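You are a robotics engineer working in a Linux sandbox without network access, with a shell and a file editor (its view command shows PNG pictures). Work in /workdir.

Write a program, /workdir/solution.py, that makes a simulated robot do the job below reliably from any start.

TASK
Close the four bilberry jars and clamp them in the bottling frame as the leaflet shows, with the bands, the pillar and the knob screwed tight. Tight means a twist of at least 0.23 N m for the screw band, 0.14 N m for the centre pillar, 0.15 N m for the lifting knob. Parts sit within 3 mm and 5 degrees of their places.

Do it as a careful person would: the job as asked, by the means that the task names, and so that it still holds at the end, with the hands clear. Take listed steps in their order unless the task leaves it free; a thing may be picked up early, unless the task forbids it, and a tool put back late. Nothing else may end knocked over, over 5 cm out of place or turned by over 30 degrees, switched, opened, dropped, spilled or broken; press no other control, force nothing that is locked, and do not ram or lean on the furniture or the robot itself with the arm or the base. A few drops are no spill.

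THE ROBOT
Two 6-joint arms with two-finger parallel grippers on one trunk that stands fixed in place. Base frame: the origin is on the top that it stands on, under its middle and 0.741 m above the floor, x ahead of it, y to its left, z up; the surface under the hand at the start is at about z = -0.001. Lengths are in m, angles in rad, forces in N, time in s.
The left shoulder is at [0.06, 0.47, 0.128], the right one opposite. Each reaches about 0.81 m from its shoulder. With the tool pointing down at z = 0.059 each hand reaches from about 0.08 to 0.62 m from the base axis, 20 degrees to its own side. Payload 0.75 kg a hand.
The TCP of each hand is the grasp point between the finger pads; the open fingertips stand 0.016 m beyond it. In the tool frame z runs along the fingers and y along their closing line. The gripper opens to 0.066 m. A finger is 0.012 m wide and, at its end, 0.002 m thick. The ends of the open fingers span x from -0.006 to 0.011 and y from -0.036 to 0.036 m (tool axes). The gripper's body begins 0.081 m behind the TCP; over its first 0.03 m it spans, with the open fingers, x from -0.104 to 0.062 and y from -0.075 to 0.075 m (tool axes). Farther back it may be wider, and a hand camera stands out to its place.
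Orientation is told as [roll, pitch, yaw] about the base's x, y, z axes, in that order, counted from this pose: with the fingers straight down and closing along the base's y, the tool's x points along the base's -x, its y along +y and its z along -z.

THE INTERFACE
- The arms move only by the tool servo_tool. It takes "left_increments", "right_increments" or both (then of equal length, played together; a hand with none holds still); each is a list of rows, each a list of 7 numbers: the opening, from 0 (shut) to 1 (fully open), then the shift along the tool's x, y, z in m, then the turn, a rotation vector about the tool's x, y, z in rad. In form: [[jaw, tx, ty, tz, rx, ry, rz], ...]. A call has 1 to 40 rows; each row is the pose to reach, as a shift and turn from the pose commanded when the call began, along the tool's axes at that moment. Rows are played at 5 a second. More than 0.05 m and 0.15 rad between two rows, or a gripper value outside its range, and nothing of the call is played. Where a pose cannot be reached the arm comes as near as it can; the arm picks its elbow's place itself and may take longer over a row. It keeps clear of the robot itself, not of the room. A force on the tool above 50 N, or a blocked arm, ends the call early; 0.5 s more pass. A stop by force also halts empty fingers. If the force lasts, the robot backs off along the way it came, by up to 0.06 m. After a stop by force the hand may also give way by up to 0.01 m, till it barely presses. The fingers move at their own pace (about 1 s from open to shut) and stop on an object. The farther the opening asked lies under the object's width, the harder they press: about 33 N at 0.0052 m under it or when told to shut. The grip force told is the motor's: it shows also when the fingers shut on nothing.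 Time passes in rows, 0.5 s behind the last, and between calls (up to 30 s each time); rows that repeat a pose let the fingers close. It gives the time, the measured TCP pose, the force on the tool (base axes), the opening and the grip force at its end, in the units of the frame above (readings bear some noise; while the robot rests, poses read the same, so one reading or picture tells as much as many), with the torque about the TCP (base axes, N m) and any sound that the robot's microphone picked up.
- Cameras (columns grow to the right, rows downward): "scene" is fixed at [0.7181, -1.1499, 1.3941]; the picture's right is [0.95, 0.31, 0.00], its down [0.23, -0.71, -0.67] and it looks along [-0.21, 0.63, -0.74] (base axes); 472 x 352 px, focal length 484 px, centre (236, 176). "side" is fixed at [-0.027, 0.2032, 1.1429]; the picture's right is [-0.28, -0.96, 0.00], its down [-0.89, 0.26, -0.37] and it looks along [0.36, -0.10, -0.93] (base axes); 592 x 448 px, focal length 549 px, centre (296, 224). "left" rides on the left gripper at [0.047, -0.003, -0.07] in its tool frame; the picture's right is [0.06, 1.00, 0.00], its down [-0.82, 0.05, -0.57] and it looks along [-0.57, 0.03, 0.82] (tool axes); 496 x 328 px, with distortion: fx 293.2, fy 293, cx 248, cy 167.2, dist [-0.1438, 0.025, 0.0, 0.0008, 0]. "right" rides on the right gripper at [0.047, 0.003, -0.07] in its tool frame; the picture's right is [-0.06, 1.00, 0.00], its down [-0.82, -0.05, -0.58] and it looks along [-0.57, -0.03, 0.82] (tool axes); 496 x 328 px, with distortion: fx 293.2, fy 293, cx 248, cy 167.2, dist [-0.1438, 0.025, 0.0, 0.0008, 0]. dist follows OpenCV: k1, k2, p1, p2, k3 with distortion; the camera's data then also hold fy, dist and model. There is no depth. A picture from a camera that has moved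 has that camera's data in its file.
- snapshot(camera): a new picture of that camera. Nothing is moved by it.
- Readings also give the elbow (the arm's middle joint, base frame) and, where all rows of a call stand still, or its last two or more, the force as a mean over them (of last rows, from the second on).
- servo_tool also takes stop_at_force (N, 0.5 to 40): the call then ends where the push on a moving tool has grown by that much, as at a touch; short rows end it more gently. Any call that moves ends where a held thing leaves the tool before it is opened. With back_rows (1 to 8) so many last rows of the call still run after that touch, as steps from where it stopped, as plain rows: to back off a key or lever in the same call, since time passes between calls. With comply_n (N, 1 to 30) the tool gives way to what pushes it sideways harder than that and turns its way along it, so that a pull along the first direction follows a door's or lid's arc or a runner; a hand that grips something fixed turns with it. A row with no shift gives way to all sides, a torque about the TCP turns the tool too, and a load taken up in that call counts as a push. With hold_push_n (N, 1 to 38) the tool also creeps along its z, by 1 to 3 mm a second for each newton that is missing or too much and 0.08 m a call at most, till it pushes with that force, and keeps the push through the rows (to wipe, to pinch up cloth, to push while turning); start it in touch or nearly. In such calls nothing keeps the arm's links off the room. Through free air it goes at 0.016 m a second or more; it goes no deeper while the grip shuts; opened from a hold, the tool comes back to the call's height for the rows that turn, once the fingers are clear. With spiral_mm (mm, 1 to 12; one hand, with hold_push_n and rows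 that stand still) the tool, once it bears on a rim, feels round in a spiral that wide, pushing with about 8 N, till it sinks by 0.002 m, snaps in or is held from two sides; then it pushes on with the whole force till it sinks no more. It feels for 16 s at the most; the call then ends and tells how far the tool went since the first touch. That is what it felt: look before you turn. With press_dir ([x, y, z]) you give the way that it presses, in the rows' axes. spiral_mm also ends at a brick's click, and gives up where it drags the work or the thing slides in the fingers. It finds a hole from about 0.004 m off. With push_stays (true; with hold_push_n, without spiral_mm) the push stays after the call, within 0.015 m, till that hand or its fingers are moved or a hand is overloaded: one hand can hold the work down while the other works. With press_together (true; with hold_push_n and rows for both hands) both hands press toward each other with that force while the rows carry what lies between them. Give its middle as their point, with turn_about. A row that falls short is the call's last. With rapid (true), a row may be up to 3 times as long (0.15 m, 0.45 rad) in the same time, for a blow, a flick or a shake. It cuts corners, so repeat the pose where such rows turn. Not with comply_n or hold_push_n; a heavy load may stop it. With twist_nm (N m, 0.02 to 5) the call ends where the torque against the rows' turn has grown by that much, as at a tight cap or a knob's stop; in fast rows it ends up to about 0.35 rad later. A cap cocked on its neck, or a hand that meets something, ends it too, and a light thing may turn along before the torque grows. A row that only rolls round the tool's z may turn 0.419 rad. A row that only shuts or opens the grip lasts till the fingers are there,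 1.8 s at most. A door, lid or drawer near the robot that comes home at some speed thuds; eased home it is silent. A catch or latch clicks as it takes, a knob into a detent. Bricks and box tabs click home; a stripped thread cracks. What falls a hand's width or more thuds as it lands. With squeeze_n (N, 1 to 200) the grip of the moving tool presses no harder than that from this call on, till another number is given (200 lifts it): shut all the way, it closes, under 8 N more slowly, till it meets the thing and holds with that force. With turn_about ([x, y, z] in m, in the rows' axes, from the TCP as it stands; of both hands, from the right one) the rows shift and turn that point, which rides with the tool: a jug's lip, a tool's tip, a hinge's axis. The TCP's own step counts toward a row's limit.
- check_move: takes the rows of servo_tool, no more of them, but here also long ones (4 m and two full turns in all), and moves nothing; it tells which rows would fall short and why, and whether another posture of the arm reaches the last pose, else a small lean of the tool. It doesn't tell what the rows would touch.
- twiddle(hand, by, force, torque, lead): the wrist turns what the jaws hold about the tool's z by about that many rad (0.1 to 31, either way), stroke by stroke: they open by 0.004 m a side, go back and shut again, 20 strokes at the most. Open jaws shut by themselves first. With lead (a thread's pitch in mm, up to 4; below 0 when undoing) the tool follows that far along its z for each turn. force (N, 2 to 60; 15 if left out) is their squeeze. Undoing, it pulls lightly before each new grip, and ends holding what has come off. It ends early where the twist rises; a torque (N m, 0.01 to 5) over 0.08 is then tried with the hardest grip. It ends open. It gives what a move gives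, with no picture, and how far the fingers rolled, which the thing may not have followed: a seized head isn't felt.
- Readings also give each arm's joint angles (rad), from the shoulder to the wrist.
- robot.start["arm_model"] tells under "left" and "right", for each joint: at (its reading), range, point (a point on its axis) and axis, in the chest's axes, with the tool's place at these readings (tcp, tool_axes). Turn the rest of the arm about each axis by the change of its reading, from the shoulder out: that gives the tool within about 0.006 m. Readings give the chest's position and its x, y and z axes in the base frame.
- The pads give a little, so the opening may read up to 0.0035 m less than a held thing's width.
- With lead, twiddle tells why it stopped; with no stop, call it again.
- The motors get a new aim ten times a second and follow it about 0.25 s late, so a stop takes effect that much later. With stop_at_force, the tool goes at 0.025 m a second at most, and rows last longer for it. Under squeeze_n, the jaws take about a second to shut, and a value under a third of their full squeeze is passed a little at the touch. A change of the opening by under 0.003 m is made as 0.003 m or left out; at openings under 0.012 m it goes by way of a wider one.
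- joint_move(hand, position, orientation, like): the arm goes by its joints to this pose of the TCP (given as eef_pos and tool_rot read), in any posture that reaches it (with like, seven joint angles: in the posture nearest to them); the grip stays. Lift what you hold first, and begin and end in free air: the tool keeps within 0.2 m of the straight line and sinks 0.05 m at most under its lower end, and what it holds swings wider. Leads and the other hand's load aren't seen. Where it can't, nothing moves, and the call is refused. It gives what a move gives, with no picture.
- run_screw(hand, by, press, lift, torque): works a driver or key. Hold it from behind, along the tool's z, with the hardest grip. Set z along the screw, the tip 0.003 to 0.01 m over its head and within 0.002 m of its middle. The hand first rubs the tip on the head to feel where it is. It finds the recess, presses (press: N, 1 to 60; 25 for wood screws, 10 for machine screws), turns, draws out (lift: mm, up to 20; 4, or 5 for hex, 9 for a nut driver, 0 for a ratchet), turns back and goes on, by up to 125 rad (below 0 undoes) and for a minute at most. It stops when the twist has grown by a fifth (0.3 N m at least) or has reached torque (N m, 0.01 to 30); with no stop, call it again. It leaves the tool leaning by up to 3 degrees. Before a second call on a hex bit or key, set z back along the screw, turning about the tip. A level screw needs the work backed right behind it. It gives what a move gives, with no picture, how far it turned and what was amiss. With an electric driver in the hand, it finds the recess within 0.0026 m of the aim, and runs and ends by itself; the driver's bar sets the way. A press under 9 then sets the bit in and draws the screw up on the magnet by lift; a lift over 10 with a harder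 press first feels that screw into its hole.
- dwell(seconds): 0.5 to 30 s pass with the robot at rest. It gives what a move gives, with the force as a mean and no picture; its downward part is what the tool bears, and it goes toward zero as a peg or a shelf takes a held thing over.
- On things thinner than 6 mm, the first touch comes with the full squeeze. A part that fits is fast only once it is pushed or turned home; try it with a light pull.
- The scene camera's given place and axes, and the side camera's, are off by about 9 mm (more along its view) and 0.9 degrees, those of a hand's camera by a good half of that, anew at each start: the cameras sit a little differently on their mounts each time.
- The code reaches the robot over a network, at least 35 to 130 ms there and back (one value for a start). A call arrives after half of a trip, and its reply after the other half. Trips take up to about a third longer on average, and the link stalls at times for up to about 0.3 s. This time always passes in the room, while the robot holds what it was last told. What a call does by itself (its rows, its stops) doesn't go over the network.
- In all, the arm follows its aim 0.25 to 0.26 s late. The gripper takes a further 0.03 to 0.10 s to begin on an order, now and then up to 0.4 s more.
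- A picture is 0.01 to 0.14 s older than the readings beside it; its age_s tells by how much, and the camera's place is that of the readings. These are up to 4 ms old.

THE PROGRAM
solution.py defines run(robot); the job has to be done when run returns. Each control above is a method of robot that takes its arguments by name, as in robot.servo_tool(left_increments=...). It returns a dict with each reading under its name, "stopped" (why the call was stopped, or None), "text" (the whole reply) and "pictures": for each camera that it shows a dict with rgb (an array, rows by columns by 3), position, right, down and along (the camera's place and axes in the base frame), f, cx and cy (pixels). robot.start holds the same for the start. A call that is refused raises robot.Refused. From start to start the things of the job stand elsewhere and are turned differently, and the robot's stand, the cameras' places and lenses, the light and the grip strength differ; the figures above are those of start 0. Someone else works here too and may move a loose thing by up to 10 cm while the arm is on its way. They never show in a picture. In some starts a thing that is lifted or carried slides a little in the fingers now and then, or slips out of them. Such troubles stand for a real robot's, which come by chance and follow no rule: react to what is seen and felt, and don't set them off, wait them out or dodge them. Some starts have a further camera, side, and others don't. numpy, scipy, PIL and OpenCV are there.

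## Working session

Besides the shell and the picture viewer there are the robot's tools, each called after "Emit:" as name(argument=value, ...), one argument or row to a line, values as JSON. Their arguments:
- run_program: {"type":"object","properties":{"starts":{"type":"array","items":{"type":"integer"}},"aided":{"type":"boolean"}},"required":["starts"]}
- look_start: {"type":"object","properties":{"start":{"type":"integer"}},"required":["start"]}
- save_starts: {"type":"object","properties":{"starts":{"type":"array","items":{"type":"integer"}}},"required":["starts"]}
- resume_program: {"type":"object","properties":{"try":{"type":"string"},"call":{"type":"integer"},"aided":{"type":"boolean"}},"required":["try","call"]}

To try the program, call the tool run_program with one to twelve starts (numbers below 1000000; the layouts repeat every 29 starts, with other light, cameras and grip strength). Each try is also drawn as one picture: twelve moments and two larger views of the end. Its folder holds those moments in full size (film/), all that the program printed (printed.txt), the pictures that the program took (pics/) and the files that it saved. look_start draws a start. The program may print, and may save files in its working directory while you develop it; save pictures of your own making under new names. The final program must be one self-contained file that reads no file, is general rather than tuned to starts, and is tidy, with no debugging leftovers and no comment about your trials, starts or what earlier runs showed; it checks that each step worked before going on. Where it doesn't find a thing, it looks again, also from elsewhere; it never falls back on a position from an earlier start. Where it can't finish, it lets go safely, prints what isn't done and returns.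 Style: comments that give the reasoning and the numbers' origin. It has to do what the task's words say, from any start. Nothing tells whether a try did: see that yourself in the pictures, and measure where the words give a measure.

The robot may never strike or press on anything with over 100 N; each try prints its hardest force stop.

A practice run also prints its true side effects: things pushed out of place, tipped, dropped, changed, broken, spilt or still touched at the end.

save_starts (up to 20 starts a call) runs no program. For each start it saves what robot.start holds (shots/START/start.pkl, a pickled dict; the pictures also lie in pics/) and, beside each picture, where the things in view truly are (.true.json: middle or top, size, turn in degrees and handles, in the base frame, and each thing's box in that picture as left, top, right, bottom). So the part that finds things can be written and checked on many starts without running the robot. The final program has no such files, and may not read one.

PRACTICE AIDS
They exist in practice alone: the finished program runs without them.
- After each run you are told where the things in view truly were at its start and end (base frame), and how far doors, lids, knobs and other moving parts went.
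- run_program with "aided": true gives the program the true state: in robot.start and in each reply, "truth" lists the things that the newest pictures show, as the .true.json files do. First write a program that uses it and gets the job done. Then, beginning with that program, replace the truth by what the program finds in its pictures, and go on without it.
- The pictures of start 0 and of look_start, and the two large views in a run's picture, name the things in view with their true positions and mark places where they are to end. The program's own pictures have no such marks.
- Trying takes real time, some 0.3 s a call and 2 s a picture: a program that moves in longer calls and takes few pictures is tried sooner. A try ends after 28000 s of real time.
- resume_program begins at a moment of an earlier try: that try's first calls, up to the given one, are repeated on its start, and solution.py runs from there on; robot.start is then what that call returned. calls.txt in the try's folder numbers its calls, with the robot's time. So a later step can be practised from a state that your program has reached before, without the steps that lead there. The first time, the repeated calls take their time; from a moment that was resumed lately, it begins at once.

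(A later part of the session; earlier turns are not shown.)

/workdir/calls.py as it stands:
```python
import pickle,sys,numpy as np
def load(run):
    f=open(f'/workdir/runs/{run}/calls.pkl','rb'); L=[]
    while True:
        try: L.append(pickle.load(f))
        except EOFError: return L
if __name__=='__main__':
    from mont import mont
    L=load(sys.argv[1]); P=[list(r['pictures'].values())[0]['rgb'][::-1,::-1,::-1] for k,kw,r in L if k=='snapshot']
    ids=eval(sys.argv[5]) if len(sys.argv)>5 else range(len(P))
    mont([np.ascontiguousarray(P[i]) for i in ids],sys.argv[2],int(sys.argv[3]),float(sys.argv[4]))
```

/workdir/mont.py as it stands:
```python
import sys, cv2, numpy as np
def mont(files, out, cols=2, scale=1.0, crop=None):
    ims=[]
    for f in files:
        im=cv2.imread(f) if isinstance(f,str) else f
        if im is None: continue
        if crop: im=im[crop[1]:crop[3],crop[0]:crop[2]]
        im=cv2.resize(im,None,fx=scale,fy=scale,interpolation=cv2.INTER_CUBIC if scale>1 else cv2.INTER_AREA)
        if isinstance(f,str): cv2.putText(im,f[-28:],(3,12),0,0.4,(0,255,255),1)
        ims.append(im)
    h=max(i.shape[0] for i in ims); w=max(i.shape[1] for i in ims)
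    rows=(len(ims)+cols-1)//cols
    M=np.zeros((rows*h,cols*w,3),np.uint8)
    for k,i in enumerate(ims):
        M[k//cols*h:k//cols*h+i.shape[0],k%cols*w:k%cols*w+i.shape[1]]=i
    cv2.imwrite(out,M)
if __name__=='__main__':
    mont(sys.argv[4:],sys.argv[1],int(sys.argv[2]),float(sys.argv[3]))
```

View /workdir/tmp/a.png

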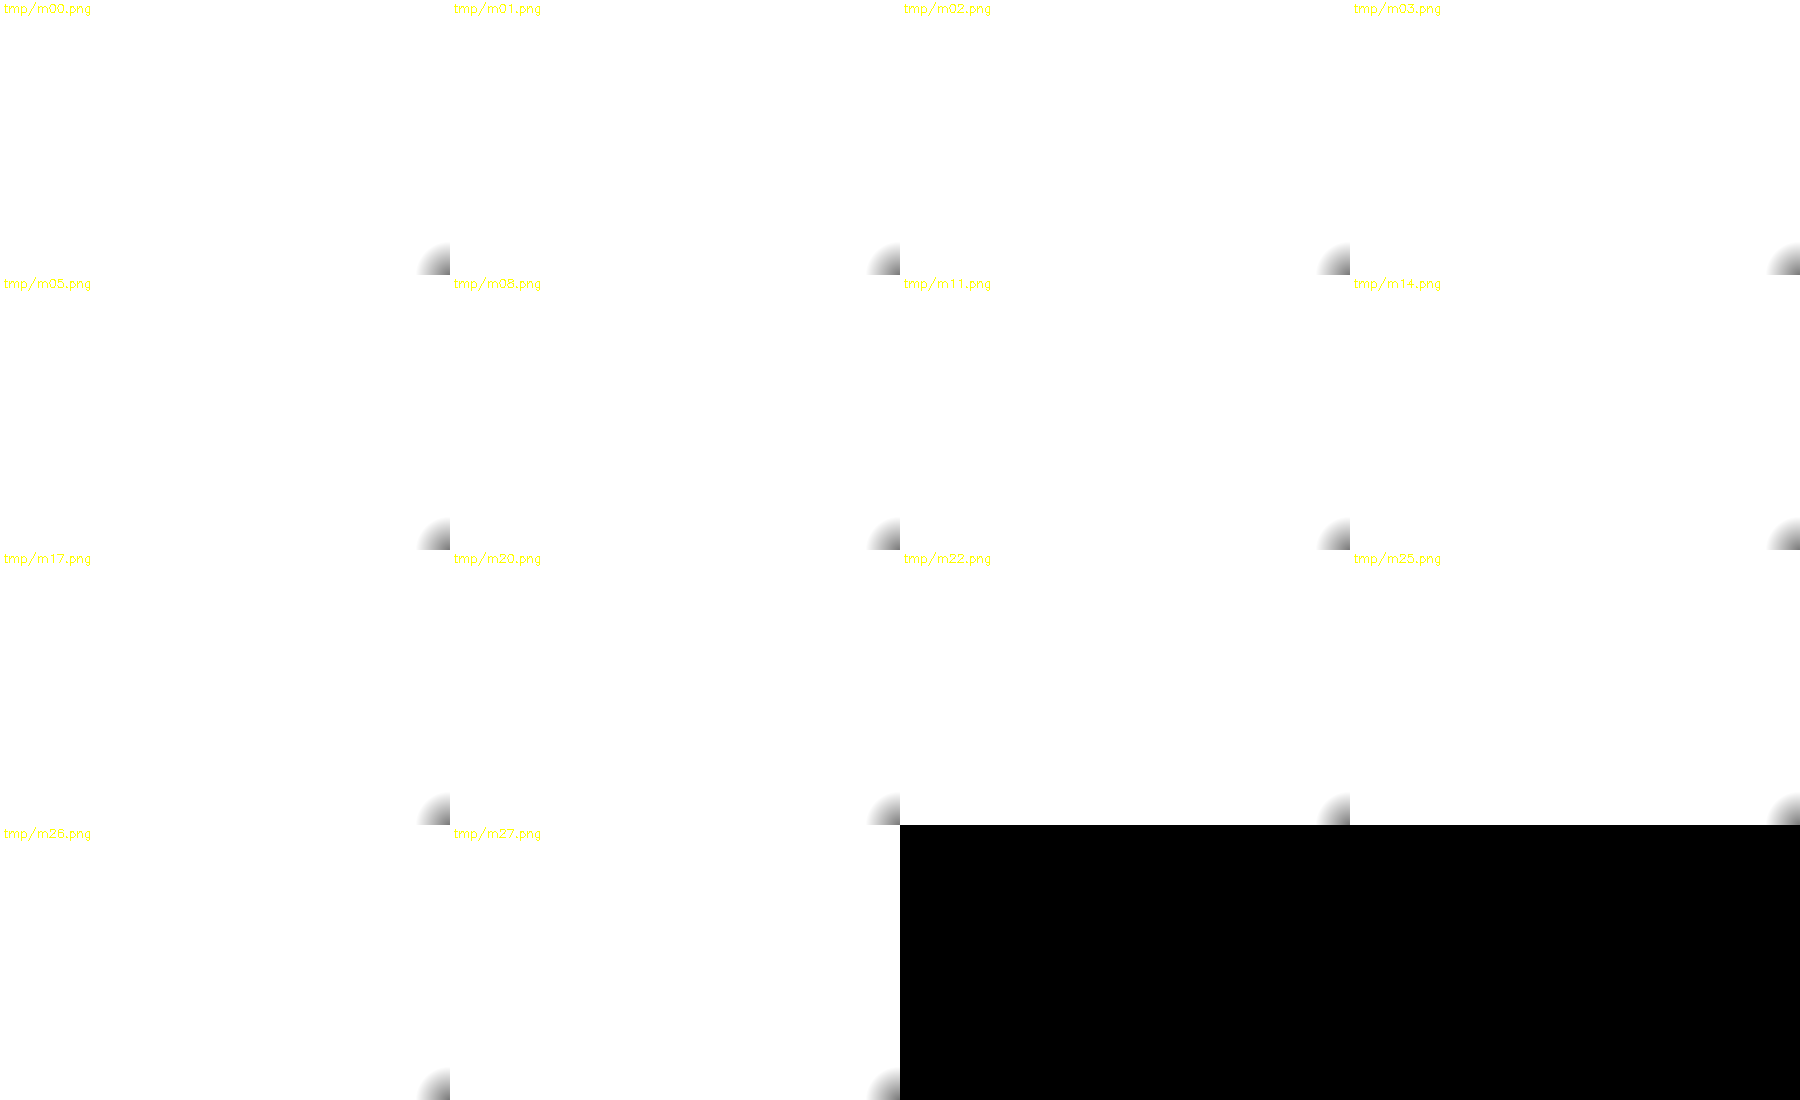

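```bash
cd /workdir && ls && wc -l src/*.py x/*.py lab.py && cat src/a_geom.py src/b_arm.py
```

```text
__pycache__
calls.py
lab.py
mk.sh
mont.py
pics
rect.py
runs
shots
snaps.py
solution.py
src
st3.py
start0
stats.py
stats2.py
t1.py
t2.py
t3.py
t4.py
t5.py
t6.py
tmp
x
  138 src/a_geom.py
  193 src/b_arm.py
  110 src/c_shapes.py
  174 src/d_view.py
   76 src/e_calib.py
   84 src/f_find.py
  130 src/g_scene.py
   82 x/base0.py
   17 x/dev.py
   26 x/e1.py
   29 x/e2.py
   20 x/e3.py
   15 x/e4.py
   47 x/vis0.py
  147 lab.py
 1288 total
"""Closes four bilberry jars and clamps them in the bottling frame.

The leaflet's order is kept: jars, sealing rings, glass discs, screw bands, centre pillar,
keeper plate, lifting knob.

The arms' readings are off by degrees and the fits are about a millimetre wide, so the hand
cameras do the measuring:
  1. Both hands look over the table. Those pictures find the parts and the free room, and
     they calibrate each arm (joint offsets, sag, camera mount) and the table's height.
  2. Each part is looked at again from close by before it is taken, then in the fingers
     together with the frame before it is set in, and once more after it is let go.
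Lengths are in m, angles in rad, forces in N.
"""
import itertools

import cv2
import numpy as np
from scipy import ndimage
from scipy.spatial.transform import Rotation


class Trouble(Exception):
    """A step did not work; the message says which and how."""


# ----------------------------------------------------------------------------------------
# Geometry and kinematics
# ----------------------------------------------------------------------------------------

UP = np.array([0.0, 0.0, 1.0])
DOWN = np.diag([-1.0, 1.0, -1.0])  # the tool's axes at roll = pitch = yaw = 0


def rotation(vector):
    return Rotation.from_rotvec(vector).as_matrix()


def rotation_vector(matrix):
    return Rotation.from_matrix(matrix).as_rotvec()


def about_z(angle):
    return rotation(np.multiply.outer(angle, [0.0, 0.0, 1.0]))


def about_y(angle):
    return rotation(np.multiply.outer(angle, [0.0, 1.0, 0.0]))


def wrap(angle, period=2 * np.pi):
    return (angle + period / 2) % period - period / 2


def norm(vectors):
    return np.linalg.norm(vectors, axis=-1)


def unit(vectors):
    return vectors / np.maximum(norm(vectors), 1e-12)[..., None]


def bearing(vector):
    return np.arctan2(vector[..., 1], vector[..., 0])


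def tool_axes(yaw, lean=0.0):
    """Fingers down, closing line level; with lean > 0 they point ahead, along the yaw."""
    return about_z(yaw) @ about_y(-lean) @ DOWN


def yaw_of(axes):
    return np.arctan2(-axes[0, 1], axes[1, 1])


class Links:
    """One arm's kinematics, in angles of its own that are alike for both arms: waist,
    shoulder (0 upright), elbow (0 straight), forearm roll, wrist pitch, wrist roll."""

    REAL = [0, 1, 3, 4, 5, 6]  # the third of the seven readings belongs to no joint

    def __init__(self, model, chest):
        points = np.array(model["point"])[self.REAL] + chest
        self.shoulder, elbow, wrist = points[1], points[2], points[4]
        upper, fore = elbow - self.shoulder, wrist - elbow
        hand = np.array(model["tcp"]) + chest - wrist
        self.lengths = norm(np.array([upper, fore, hand]))
        axes = np.array(model["axis"])[self.REAL]
        self.signs = np.sign([axes[0, 2], 1, 1, axes[3] @ fore, 1, axes[5] @ hand])
        # The upper arm is cranked: it is not upright when the shoulder reads zero.
        crank = np.arctan2(upper @ np.cross(axes[1], UP), upper[2]) - model["at"][1]
        self.zero = np.array([0, crank, -crank, 0, 0, 0])
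        self.low, self.high = np.sort([self.angles(end) for end in np.transpose(model["range"])], 0)

    def angles(self, readings):
        return np.array(readings)[self.REAL] * self.signs + self.zero

    def chain(self, angles):
        """The elbow, the wrist, the TCP, the tool's axes and the six joints' axes."""
        a = np.moveaxis(np.asarray(angles), -1, 0)
        waist = about_z(a[0])
        fore = waist @ about_y(a[1] + a[2])
        rolled = fore @ about_z(a[3])
        tool = rolled @ about_y(a[4]) @ about_z(a[5])
        elbow = self.shoulder + self.lengths[0] * (waist @ about_y(a[1]))[..., 2]
        wrist = elbow + self.lengths[1] * fore[..., 2]
        tcp = wrist + self.lengths[2] * tool[..., 2]
        axes = [waist[..., 2], waist[..., 1], waist[..., 1], fore[..., 2], rolled[..., 1], tool[..., 2]]
        return elbow, wrist, tcp, tool, np.stack(axes, -2)

    def pose(self, angles):
        return self.chain(angles)[2:4]

    def jacobian(self, angles):
        """Shift of the TCP and turn of the tool (rows) for each joint (columns)."""
        elbow, wrist, tcp, _, axes = self.chain(angles)
        pivots = np.array([self.shoulder, self.shoulder, elbow, wrist, wrist, wrist])
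        return np.vstack([np.cross(axes, tcp - pivots).T, axes.T])

    def levers(self, angles):
        """Gravity's lever at each joint, the weight taken to sit in the gripper's body."""
        elbow, wrist, tcp, _, axes = self.chain(angles)
        pivots = np.array([self.shoulder, self.shoulder, elbow, wrist, wrist, wrist])
        return -np.cross(axes, (wrist + tcp) / 2 - pivots)[:, 2]

    def solve(self, tcp, axes):
        """The elbow-up angles for poses; out of reach, the elbow comes out straight."""
        upper, fore, hand = self.lengths
        wrist = tcp - hand * axes[..., 2] - self.shoulder
        waist = bearing(wrist)
        elbow = np.arccos(np.clip((norm(wrist) ** 2 - upper**2 - fore**2) / (2 * upper * fore), -1, 1))
        shoulder = np.arctan2(norm(wrist[..., :2]), wrist[..., 2]) - np.arctan2(
            fore * np.sin(elbow), upper + fore * np.cos(elbow))
        rest = np.swapaxes(about_z(waist) @ about_y(shoulder + elbow), -1, -2) @ axes
        return np.stack([waist, shoulder, elbow, np.arctan2(rest[..., 1, 2], rest[..., 0, 2]),
                         np.arccos(np.clip(rest[..., 2, 2], -1, 1)),
                         np.arctan2(rest[..., 2, 1], -rest[..., 2, 0])], -1)


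# ----------------------------------------------------------------------------------------
# Moving an arm
# ----------------------------------------------------------------------------------------

OPEN = 0.066  # the gripper's full opening
TIP = 0.016  # the fingertips stand this far beyond the TCP


class Lag:
    """How far a joint's command has to lie beyond the angle at which it is to rest.

    Gravity pulls each joint below its command and friction holds it back against the way it
    last went; at the stretched shoulder the two ways lie 0.045 rad (25 mm) apart. The first
    guesses below are this kind of arm's; a Kalman filter for each joint rescales them from
    every free move and keeps a drifting rest, which also takes up a load's weight.
    """

    SAG = np.array([0, -0.057, -0.016, 0, 0, 0])  # rad per m of gravity's lever
    PLAY = np.array([0.003, 0.009, 0.008, 0.003, 0.006, 0.003])  # half of friction's band
    PLAY_PER_LEVER = np.array([0, 0.026, 0, 0, 0, 0])
    SCATTER = 0.002  # of the place where a joint comes to rest

    def __init__(self):
        self.state = np.tile([0.0, 1.0, 1.0], (6, 1))  # rest, factor of SAG, factor of PLAY
        self.spread = np.tile(np.diag([0.002**2, 0.3**2, 0.4**2]), (6, 1, 1))

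    def terms(self, levers, way):
        play = self.PLAY + self.PLAY_PER_LEVER * abs(levers)
        return np.stack([np.ones(6), self.SAG * levers, way * play], 1)

    def expected(self, levers, way):
        return (self.terms(levers, way) * self.state).sum(1)

    def loosen(self, by):
        self.spread[:, 0, 0] += np.square(by)

    def learn(self, levers, way, lag, moved):
        self.loosen(np.minimum(0.0007 + 0.02 * abs(moved).max(), 0.002))
        terms = self.terms(levers, way)
        for j in np.flatnonzero((abs(way) > 0.99) & (moved * way > 0.002)):
            pull = self.spread[j] @ terms[j]
            gain = pull / (terms[j] @ pull + self.SCATTER**2)
            self.state[j] += gain * np.clip(lag[j] - terms[j] @ self.state[j], -0.015, 0.015)
            self.spread[j] -= np.outer(gain, pull)


class Arm:
    """One arm. Poses given to it and read from it are true ones, as far as calibrated."""

    def __init__(self, robot, name):
        self.robot, self.name = robot, name
        self.links = Links(robot.start["arm_model"][name], np.array(robot.start["chest position"]))
        self.side = np.sign(self.links.shoulder[1])
        # The joints' offsets (6), the foot's shift and turn (6), the camera's shift and turn (6).
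        self.errors = np.zeros(18)
        self.lag, self.way = Lag(), np.zeros(6)
        self.opening, self.squeeze = OPEN, None
        self.read(robot.start)
        self.command = self.read_pose
        self.command_known = False
        picture = robot.start["pictures"][name]
        tcp, axes = self.read_pose
        camera = np.column_stack([picture[axis] for axis in ("right", "down", "along")])
        self.told_mount = axes.T @ (picture["position"] - tcp), rotation(rotation_vector(axes.T @ camera))

    def read(self, reply):
        def value(key):
            return np.array(reply[f"{self.name}_{key}"])

        self.read_pose = value("eef_pos"), Rotation.from_euler("xyz", value("tool_rot")).as_matrix() @ DOWN
        self.angles = self.links.angles(value("joint angles"))
        self.force, self.moment = value("wrist_force"), value("moment")
        self.width, self.grip = float(value("gripper_width")), float(value("grasp_force"))

    def true_pose(self, angles, read_pose):
        """The pose reading is finer than the angles, so it is corrected, not replaced."""
        (ideal, real), (ideal_axes, real_axes) = self.links.pose([angles, angles + self.errors[:6]])
        shoulder, tilt = self.links.shoulder, rotation(self.errors[9:12])
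        return (shoulder + self.errors[6:9] + tilt @ (read_pose[0] + real - ideal - shoulder),
                tilt @ real_axes @ ideal_axes.T @ read_pose[1])

    @property
    def tcp(self):
        return self.true_pose(self.angles, self.read_pose)[0]

    @property
    def axes(self):
        return self.true_pose(self.angles, self.read_pose)[1]

    def mount(self):
        """The camera's place and axes in the tool frame."""
        return self.told_mount[0] + self.errors[12:15], rotation(self.errors[15:]) @ self.told_mount[1]

    def bearing_to(self, point):
        return bearing(point[:2] - self.links.shoulder[:2])

    def angles_for(self, tcp, axes):
        """The readings at which the tool truly has this pose."""
        shoulder, tilt = self.links.shoulder, rotation(self.errors[9:12])
        return self.links.solve(shoulder + (tcp - shoulder - self.errors[6:9]) @ tilt, tilt.T @ axes) - self.errors[:6]

    def reaches(self, tcp, axes):
        """Whether poses lie inside the joints' ranges, with elbow and wrist not quite straight."""
        angles = self.angles_for(tcp, axes)
        inside = ((angles > self.links.low + 0.05) & (angles < self.links.high - 0.05)).all(-1)
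        return inside & (angles[..., 2] + min(self.errors[2], 0) > 0.15) & (angles[..., 4] > 0.3)

    def play(self, poses, **options):
        """Commands raw poses as rows. Returns why the robot stopped early, or None."""
        if self.squeeze:
            options["squeeze_n"] = self.squeeze
        for first in range(0, len(poses), 40):
            part = poses[first:first + 40]
            place, axes = self.command
            rows = [[float(np.clip(self.opening / OPEN, 0, 1)), *(axes.T @ (p - place)).tolist(),
                     *rotation_vector(axes.T @ a).tolist()] for p, a in part]
            reply = self.robot.servo_tool(**{f"{self.name}_increments": rows}, **options)
            self.read(reply)
            if reply["stopped"]:
                # After a stop the robot commands about the pose that it has reached.
                self.command, self.command_known = self.read_pose, False
                return reply["stopped"]
            self.command = part[-1]
        return None

    def follow(self, path, free=True, **options):
        """Goes through joint readings, each commanded ahead by its lag."""
        begin = before = self.angles
        poses = [self.command]
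        for angles in path:
            self.way = np.clip(self.way + (angles - before) / 0.001, -1, 1)
            before = angles
            command = angles + self.lag.expected(self.links.levers(angles), self.way)
            command[2] = max(command[2], 0.08)  # a straight elbow could flip over
            poses += between(poses[-1], self.links.pose(command), 0.048, 0.145)
        stopped = self.play(poses[1:] + poses[-1:], **options)
        if free and not stopped:
            self.lag.learn(self.links.levers(self.angles), self.way, command - self.angles, self.angles - begin)
        return stopped

    def line(self, tcp, axes, step=0.02, **options):
        """Goes straight to a pose, by `step` in each fifth of a second."""
        poses = between((self.tcp, self.axes), (tcp, axes), step, 0.13)
        return self.follow([self.angles_for(*pose) for pose in poses], **options)

    def arc(self, tcp, axes):
        """The way to a pose round the shoulder, on which no joint passes its end."""
        ends = np.array([self.angles, self.angles_for(tcp, axes)])
        offsets = np.array([self.tcp, tcp]) - self.links.shoulder
        polar = np.column_stack([bearing(offsets), norm(offsets[:, :2]), offsets[:, 2]])
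        yaws = ends[:, 0] - ends[:, 5]
        tilts = [about_z(-yaw) @ a for yaw, a in zip(yaws, (self.axes, axes))]
        tilting = rotation_vector(tilts[0].T @ tilts[1])
        length = norm((polar[1] - polar[0]) * [polar[:, 1].max(), 1, 1])
        count = int(max(length / 0.035, (abs(yaws[1] - yaws[0]) + norm(tilting)) / 0.13)) + 1
        poses = []
        for share in np.arange(1, count + 1) / count:
            angle, radius, height = polar[0] + share * (polar[1] - polar[0])
            place = self.links.shoulder + [radius * np.cos(angle), radius * np.sin(angle), height]
            poses.append((place, about_z(yaws[0] + share * (yaws[1] - yaws[0])) @ tilts[0] @ rotation(share * tilting)))
        return poses

    def swing(self, tcp, axes):
        """A long move through free air."""
        if not self.command_known:
            self.fix_command()
        return self.follow([self.angles_for(*pose) for pose in self.arc(tcp, axes)])

    def fix_command(self):
        """Rows count from the commanded pose, which no reading tells; a joint move sets it."""
        place, axes = self.links.pose(self.angles + self.lag.expected(self.links.levers(self.angles), 0))
        try:
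            reply = self.robot.joint_move(hand=self.name, position=place.tolist(),
                                          orientation=Rotation.from_matrix(axes @ DOWN).as_euler("xyz").tolist())
        except self.robot.Refused:
            self.lag.loosen(0.005)
            return
        self.read(reply)
        self.command_known = not reply["stopped"]
        self.command = (place, axes) if self.command_known else self.read_pose

    def set_fingers(self, opening, squeeze=None, rows=2):
        self.opening, self.squeeze = opening, squeeze or self.squeeze
        return self.play([self.command] * rows)


def between(start, end, step, turn):
    """Evenly spaced poses after `start` up to `end`, no farther apart than step and turn."""
    shift, turning = end[0] - start[0], rotation_vector(start[1].T @ end[1])
    count = int(max(norm(shift) / step, norm(turning) / turn)) + 1
    return [(start[0] + s * shift, start[1] @ rotation(s * turning)) for s in np.arange(1, count + 1) / count]
```

```bash
cd /workdir && cat src/c_shapes.py src/d_view.py
```

```text
# ----------------------------------------------------------------------------------------
# The parts' shapes
# ----------------------------------------------------------------------------------------

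MM = 0.001
NEAR, FAR, WHOLE = 1, -1, 0  # the half of a rim that shows as an edge, seen from the camera


def circle(radius, count=40):
    """Points of an outline (mm) and their outward normals."""
    normals = about_z(np.arange(count) * 2 * np.pi / count)[:, :2, 0]
    return radius * normals, normals


def flats(half, length, count, sides=4, middle=(0, 0)):
    """The same for the straight stretches of a regular polygon."""
    turns = about_z(np.arange(sides) * 2 * np.pi / sides)[:, None, :2]
    points = half * turns[..., 0] + np.linspace(-0.5, 0.5, count)[:, None] * length * turns[..., 1]
    return points.reshape(-1, 2) + middle, np.repeat(turns[:, 0, :, 0], count, 0)


def rounded_square(half, corner):
    points, normals = circle(corner)
    return points + (half - corner) * np.sign(normals.round(6)), normals


class Shape:
    """A kind of part, told in mm from the middle of its top face.

    `rims` are (outline, depth under the top, visible half); `walls` are (outline, from depth,
    to depth) and give the two upright edges of the silhouette. As an obstacle it is a prism
    of this `width` and `height` with rounded corners; a stud may stand `above` it.
    """

    def __init__(self, name, width, height, rims=(), walls=(), sides=0, corner=None, above=0):
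        self.name, self.rims, self.walls, self.sides = name, rims, walls, sides
        self.width, self.height, self.above = width * MM, height * MM, above * MM
        self.corner = corner * MM if corner else self.width / 2

    def edges(self, eye):
        """Points on the edges that show from `eye`, and the edges' directions there."""
        points, tangents = [], []
        for (outline, normals), depth, half in self.rims:
            facing = (unit(eye[:2] / MM - outline) * normals).sum(1)
            shown = (facing * half > 0.1) | (half == WHOLE)
            points.append(np.column_stack([outline, np.full(len(outline), -depth)])[shown])
            tangents.append(np.cross(UP, np.pad(normals, [(0, 0), (0, 1)]))[shown])
        for (outline, _), upper, lower in self.walls:
            if norm(eye[:2] / MM) > 1.3 * norm(outline).max():
                aside = wrap(bearing(eye[:2] / MM - outline) - bearing(eye))
                for corner in outline[[aside.argmin(), aside.argmax()]]:
                    depths = np.arange(upper + 2, lower - 1, 4)
                    points.append(np.column_stack([np.tile(corner, (len(depths), 1)), -depths]))
                    tangents.append(np.tile(UP, (len(depths), 1)))
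        return np.vstack(points) * MM, np.vstack(tangents)


# The sizes are read off close pictures of the parts.
POCKETS = [(x, y) for x in (-56, 56) for y in (-56, 56)]
FRAME = Shape("bottling frame", 200, 32, sides=4, corner=2,
              rims=[(flats(100, 184, 20), 0, WHOLE), (flats(100, 170, 8), 28, NEAR)]
              + [(flats(26.6, 44, 6, middle=pocket), 0.3, WHOLE) for pocket in POCKETS])
JAR = Shape("jar", 52, 81, sides=4, corner=11.5,
            rims=[(circle(16.8), 0.5, WHOLE), (circle(22.5), 4, FAR), (circle(16.6), 11.7, FAR),
                  (circle(24.5), 16.4, NEAR), (flats(26, 26, 8), 79, NEAR), (flats(22.8, 30, 8), 76.3, NEAR),
                  (flats(25.8, 28, 6), 26, FAR)],
            walls=[(rounded_square(26, 11.5), 28, 76), (rounded_square(22.7, 6.5), 28, 76)])
RING = Shape("sealing ring", 47, 3.5,
             rims=[(circle(23.65), 0, FAR), (circle(23.6), 3.4, NEAR), (circle(19.6), 0.2, WHOLE)])
DISC = Shape("glass disc", 46, 12, rims=[(circle(23.25), 0.4, FAR), (circle(22.9), 5.3, NEAR)])
BAND = Shape("screw band", 53, 20, rims=[(circle(25.4), 0.2, FAR), (circle(17.55), 0, WHOLE)],
             walls=[(circle(25.75), 0, 20)])
PILLAR = Shape("centre pillar", 22, 62, sides=6, above=33,
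               rims=[(flats(11.1, 8, 4, 6), 0, WHOLE), (flats(11.1, 8, 4, 6), 62, NEAR), (circle(3.3, 12), -33, FAR)],
               walls=[(flats(11.1, 12.8, 2, 6), 0, 62), (circle(3.5), -30, -2)])
PLATE = Shape("keeper plate", 176, 22,
              rims=[(circle(13.8), 0.3, WHOLE), (circle(4.1, 16), 0, WHOLE), (circle(88, 80), 19, WHOLE)])
KNOB = Shape("lifting knob", 38, 25,
             rims=[(circle(18.6), 0.7, FAR), (circle(18.3), 15.4, NEAR), (circle(17.6), 0, NEAR)],
             walls=[(circle(18.8), 1, 16)])
RACK = Shape("ring rack", 96, 12)  # the stretch of the rack's board round one peg


class Thing:
    """A part with its pose: the middle of its top face, and its axes."""

    def __init__(self, shape, top, axes=np.eye(3)):
        self.shape, self.top, self.axes = shape, np.array(top, float), axes

    def moved(self, twist):
        return Thing(self.shape, self.top + twist[:3], rotation(twist[3:]) @ self.axes)

    def at(self, points):
        return self.top + np.asarray(points) @ self.axes.T

    def gap(self, points):
        """How far points lie beside it, seen from above."""
        straight = self.shape.width / 2 - self.shape.corner
        local = abs((points - self.top)[..., :2] @ self.axes[:2, :2]) - straight
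        return norm(np.maximum(local, 0)) + np.minimum(local.max(-1), 0) - self.shape.corner

    def hides(self, points, eye, margin=MM):
        """Whether the lines of sight to these points pass through it."""
        sight, offset = eye - points, (self.top - points)[..., :2]
        heights = self.top[2] + np.array([-self.shape.height, self.shape.above])
        first, last = (np.clip((z - points[..., 2]) / sight[..., 2], 0, 1) for z in heights)
        nearest = np.clip((offset * sight[..., :2]).sum(-1) / (norm(sight[..., :2]) ** 2 + 1e-9), first, last)
        return (last > first) & (self.gap(points + nearest[..., None] * sight) < margin)


# ----------------------------------------------------------------------------------------
# Measuring in a picture
# ----------------------------------------------------------------------------------------

# The corners of a finger's outline as its camera sees it: tool axes, y from the pad outward.
FINGER = np.array([[15, 15.4, -15], [9, 0.3, 16.8], [-1, -0.1, 15.9], [-18.1, 4.75, -30]]) * MM
EDGE_NOISE = 0.3  # pixels


def sample(image, pixels):
    """The image at fractional pixels, which come as an array of rows."""
    return cv2.remap(image, np.ascontiguousarray(pixels, np.float32), None, cv2.INTER_LINEAR,
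                     borderMode=cv2.BORDER_REPLICATE)


class Fingers:
    """The two fingers as a shape that can be looked for, to tell where the camera sits."""

    def __init__(self, width):
        self.outlines = np.array([(FINGER + [0, width / 2, 0]) * [1, side, 1] for side in (1, -1)])

    def edges(self, _eye):
        sides = np.diff(self.outlines, axis=1)[:, :, None]
        points = self.outlines[:, :-1, None] + np.linspace(0.12, 0.88, 12)[:, None] * sides
        return points.reshape(-1, 3), unit(np.broadcast_to(sides, points.shape).reshape(-1, 3))


class View:
    """A picture of a hand camera, with what its arm read at that moment."""

    def __init__(self, arm, picture):
        self.arm, self.angles, self.read_pose, self.width = arm, arm.angles, arm.read_pose, arm.width
        # The lens data count from a pixel's corner, arrays from its middle.
        self.lens = np.array([[picture["f"], 0, picture["cx"] - 0.5],
                              [0, picture.get("fy", picture["f"]), picture["cy"] - 0.5], [0, 0, 1]])
        self.distortion = np.array(picture.get("dist", np.zeros(5)), float)
        self.image = cv2.GaussianBlur(np.asarray(picture["rgb"], np.float32), (0, 0), 0.7)
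        slopes = [cv2.Sobel(self.image, cv2.CV_32F, *order, scale=1 / 8) for order in ((1, 0), (0, 1))]
        squares = (slopes[0] + 1j * slopes[1]) ** 2
        power = abs(squares).sum(2)
        # Twice the angle of each edge's normal, as a vector whose length is 1 on the crest of a
        # clear edge and falls to 0 beside it and in the grain, which the median power measures.
        doubled = squares.sum(2) / (cv2.dilate(power, np.ones((3, 3))) + 6 * np.median(power))
        self.grooves = np.dstack([doubled.real, doubled.imag]).astype(np.float32)
        self.wobble = np.zeros(6)  # what the calibration leaves of this one pose's error
        self.update()

    def update(self):
        tcp, tool = self.arm.true_pose(self.angles, self.read_pose)
        self.tcp, self.tool = tcp + self.wobble[:3], rotation(self.wobble[3:]) @ tool
        shift, turn = self.arm.mount()
        self.eye, self.axes = self.tcp + self.tool @ shift, self.tool @ turn

    def project(self, points):
        local = (points - self.eye) @ self.axes
        x, y = np.moveaxis(np.clip(local[..., :2] / np.maximum(local[..., 2:], 1e-3), -1.6, 1.6), -1, 0)
        k1, k2, p1, p2, k3 = self.distortion
        r2 = x * x + y * y
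        radial = 1 + r2 * (k1 + r2 * (k2 + r2 * k3)) + 2 * (p1 * y + p2 * x)
        return np.stack([x * radial + p2 * r2, y * radial + p1 * r2], -1) * np.diag(self.lens)[:2] + self.lens[:2, 2]

    def rays(self, pixels):
        """Lines of sight in the camera's axes."""
        flat = cv2.undistortPointsIter(pixels.reshape(-1, 1, 2), self.lens, self.distortion, None, None,
                                       (cv2.TERM_CRITERIA_COUNT, 20, 0))
        return unit(np.column_stack([flat[:, 0], np.ones(len(flat))]))

    def shows(self, points, others=()):
        """Whether points lie in the picture, and neither behind a finger nor behind `others`."""
        pixels = self.project(points)
        shown = ((pixels > 3) & (pixels < np.array(self.image.shape[1::-1]) - 4)).all(-1)
        local, eye = (points - self.tcp) @ self.tool, self.arm.mount()[0]
        sight = unit(local - eye)
        for side, outline in zip((1, -1), Fingers(self.width).outlines - eye):
            outward = side * unit(np.cross(outline[:-1], outline[1:]))
            shown &= (sight @ outward.T > 0.012).any(-1) | (side * local[..., 1] < self.width / 2 - MM)
        for other in others:
            shown &= ~other.hides(points, self.eye)
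        return shown

    def normals(self, points, tangents):
        """The pixels of edge points, and the edges' normals in the picture."""
        pixels = self.project(points)
        return pixels, unit(self.project(points + 1e-4 * tangents) - pixels)[..., ::-1] * [1, -1]

    def edges_near(self, pixels, normals, window):
        """For each point the best edge on its normal within `window` pixels, and its clearness."""
        steps = np.arange(-window - 1, window + 1.1, 0.5)
        line, along = pixels[:, None] + steps[:, None] * normals[:, None], normals[:, None, ::-1] * [1, -1]
        colours = np.mean([sample(self.image, line + k * along) for k in (-1.2, 0, 1.2)], 0)
        slope = norm(colours[:, 2:] - colours[:, :-2])
        before, here, after = slope[:, :-2], slope[:, 1:-1], slope[:, 2:]
        clear = np.maximum(agreement(sample(self.grooves, line[:, 2:-2]), normals[:, None]), 0)
        clear *= (here >= before) & (here > after)
        pick = np.arange(len(line)), (clear * here**0.3 * np.exp(-(steps[2:-2] / window) ** 2)).argmax(1)
        summit = 0.25 * (before - after)[pick] / np.minimum((before - 2 * here + after)[pick], -1e-6)
        return pixels + (steps[2:-2][pick[1]] + np.clip(summit, -0.5, 0.5))[:, None] * normals, clear[pick]


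def agreement(grooves, normals):
    """1 on a clear edge with this normal, -1 on one across it, 0 on a plain."""
    x, y = np.moveaxis(normals, -1, 0)
    return grooves[..., 0] * (x * x - y * y) + grooves[..., 1] * 2 * x * y


class Sighting:
    """A shape fitted to the edges of one picture.

    `spread` tells how far the guess may be off: shifts and turns, along `axes`. The result is
    `thing`; `seen` is the share of its edges in view, `support` the share of those found.
    """

    def __init__(self, view, guess, spread, others=(), axes=np.eye(3)):
        self.view, self.guess, self.others = view, guess, others
        self.freedom = np.kron(np.eye(2), axes) * spread
        self.thing, self.support = guess, 0.0
        self.trace(guess)
        if self.seen > 0.15:
            self.settle(self.search())

    def trace(self, thing):
        points, tangents = thing.shape.edges((self.view.eye - thing.top) @ thing.axes)
        shown = self.view.shows(thing.at(points), self.others)
        self.points, self.tangents, self.seen = points[shown], tangents[shown], shown.mean()

    def search(self):
        """Breeds poses: the best of a random lot have offspring ever nearer to them."""
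        view, guess, random = self.view, self.guess, np.random.default_rng(0)
        reach = norm(self.freedom[:3]).max() * view.lens[0, 0] / norm(guess.top - view.eye)
        lot = random.normal(size=(1200, 6))
        lot[0] = 0
        for step in (0.45, 0.25, 0.12, 0.06, 0.02, 0):
            grooves = cv2.GaussianBlur(view.grooves, (0, 0), np.clip(reach * step / 4, 0.5, 4))
            twists, every = lot @ self.freedom.T, 1 + len(self.points) // 90
            turns = np.swapaxes(rotation(twists[:, 3:]) @ guess.axes, 1, 2)
            pixels, normals = view.normals(guess.top + twists[:, None, :3] + self.points[::every] @ turns,
                                           self.tangents[::every] @ turns)
            match = agreement(sample(grooves, pixels), normals).mean(1)
            best = lot[np.argsort(-match * np.exp(-0.01 * (lot**2).sum(1)))[:20]]
            lot = np.vstack([best, np.repeat(best, 20, 0) + step * random.normal(size=(400, 6))])
            # Round edges outvote the faint ones that tell a jar's turn, so that is tried anew.
            lot[20::3, 5] = random.normal(size=134)
        return best[0]

    def settle(self, state):
        """Least squares on the nearest edges, with ever less patience for strays."""
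        for window in (4, 3, 2, 1.5, 1.5):
            self.thing = self.guess.moved(self.freedom @ state)
            self.trace(self.thing)
            if len(self.points) < 8:
                return
            pixels, normals = self.view.normals(self.thing.at(self.points), self.tangents @ self.thing.axes.T)
            found, self.clear = self.view.edges_near(pixels, normals, window)
            # Each edge is kept as the plane through it and the camera.
            self.planes = unit(np.cross(self.view.rays(found), self.view.rays(found + normals[:, ::-1] * [1, -1])))
            for _ in range(3):
                misses, slopes, weights = self.equations(self.thing, window / 4)
                slopes = slopes @ self.freedom
                state = state - np.linalg.solve((slopes.T * weights) @ slopes + np.eye(6),
                                                (slopes.T * weights) @ misses + state)
                self.thing = self.guess.moved(self.freedom @ state)
        self.support = np.mean((abs(misses) < 0.9) & (self.clear > 0.25))

    def equations(self, thing, patience):
        """How far each edge is missed (pixels), how that changes as the thing moves, and weights."""
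        offsets, planes = self.points @ thing.axes.T, self.planes @ self.view.axes.T
        sight = thing.top + offsets - self.view.eye
        planes = planes * (self.view.lens[0, 0] / norm(sight))[:, None]
        misses = (planes * sight).sum(1)
        # Neighbouring points err alike, so four of them count as one.
        weights = self.clear / (1 + (misses / patience) ** 2) / (4 * EDGE_NOISE**2)
        return misses, np.hstack([planes, np.cross(offsets, planes)]), weights
```

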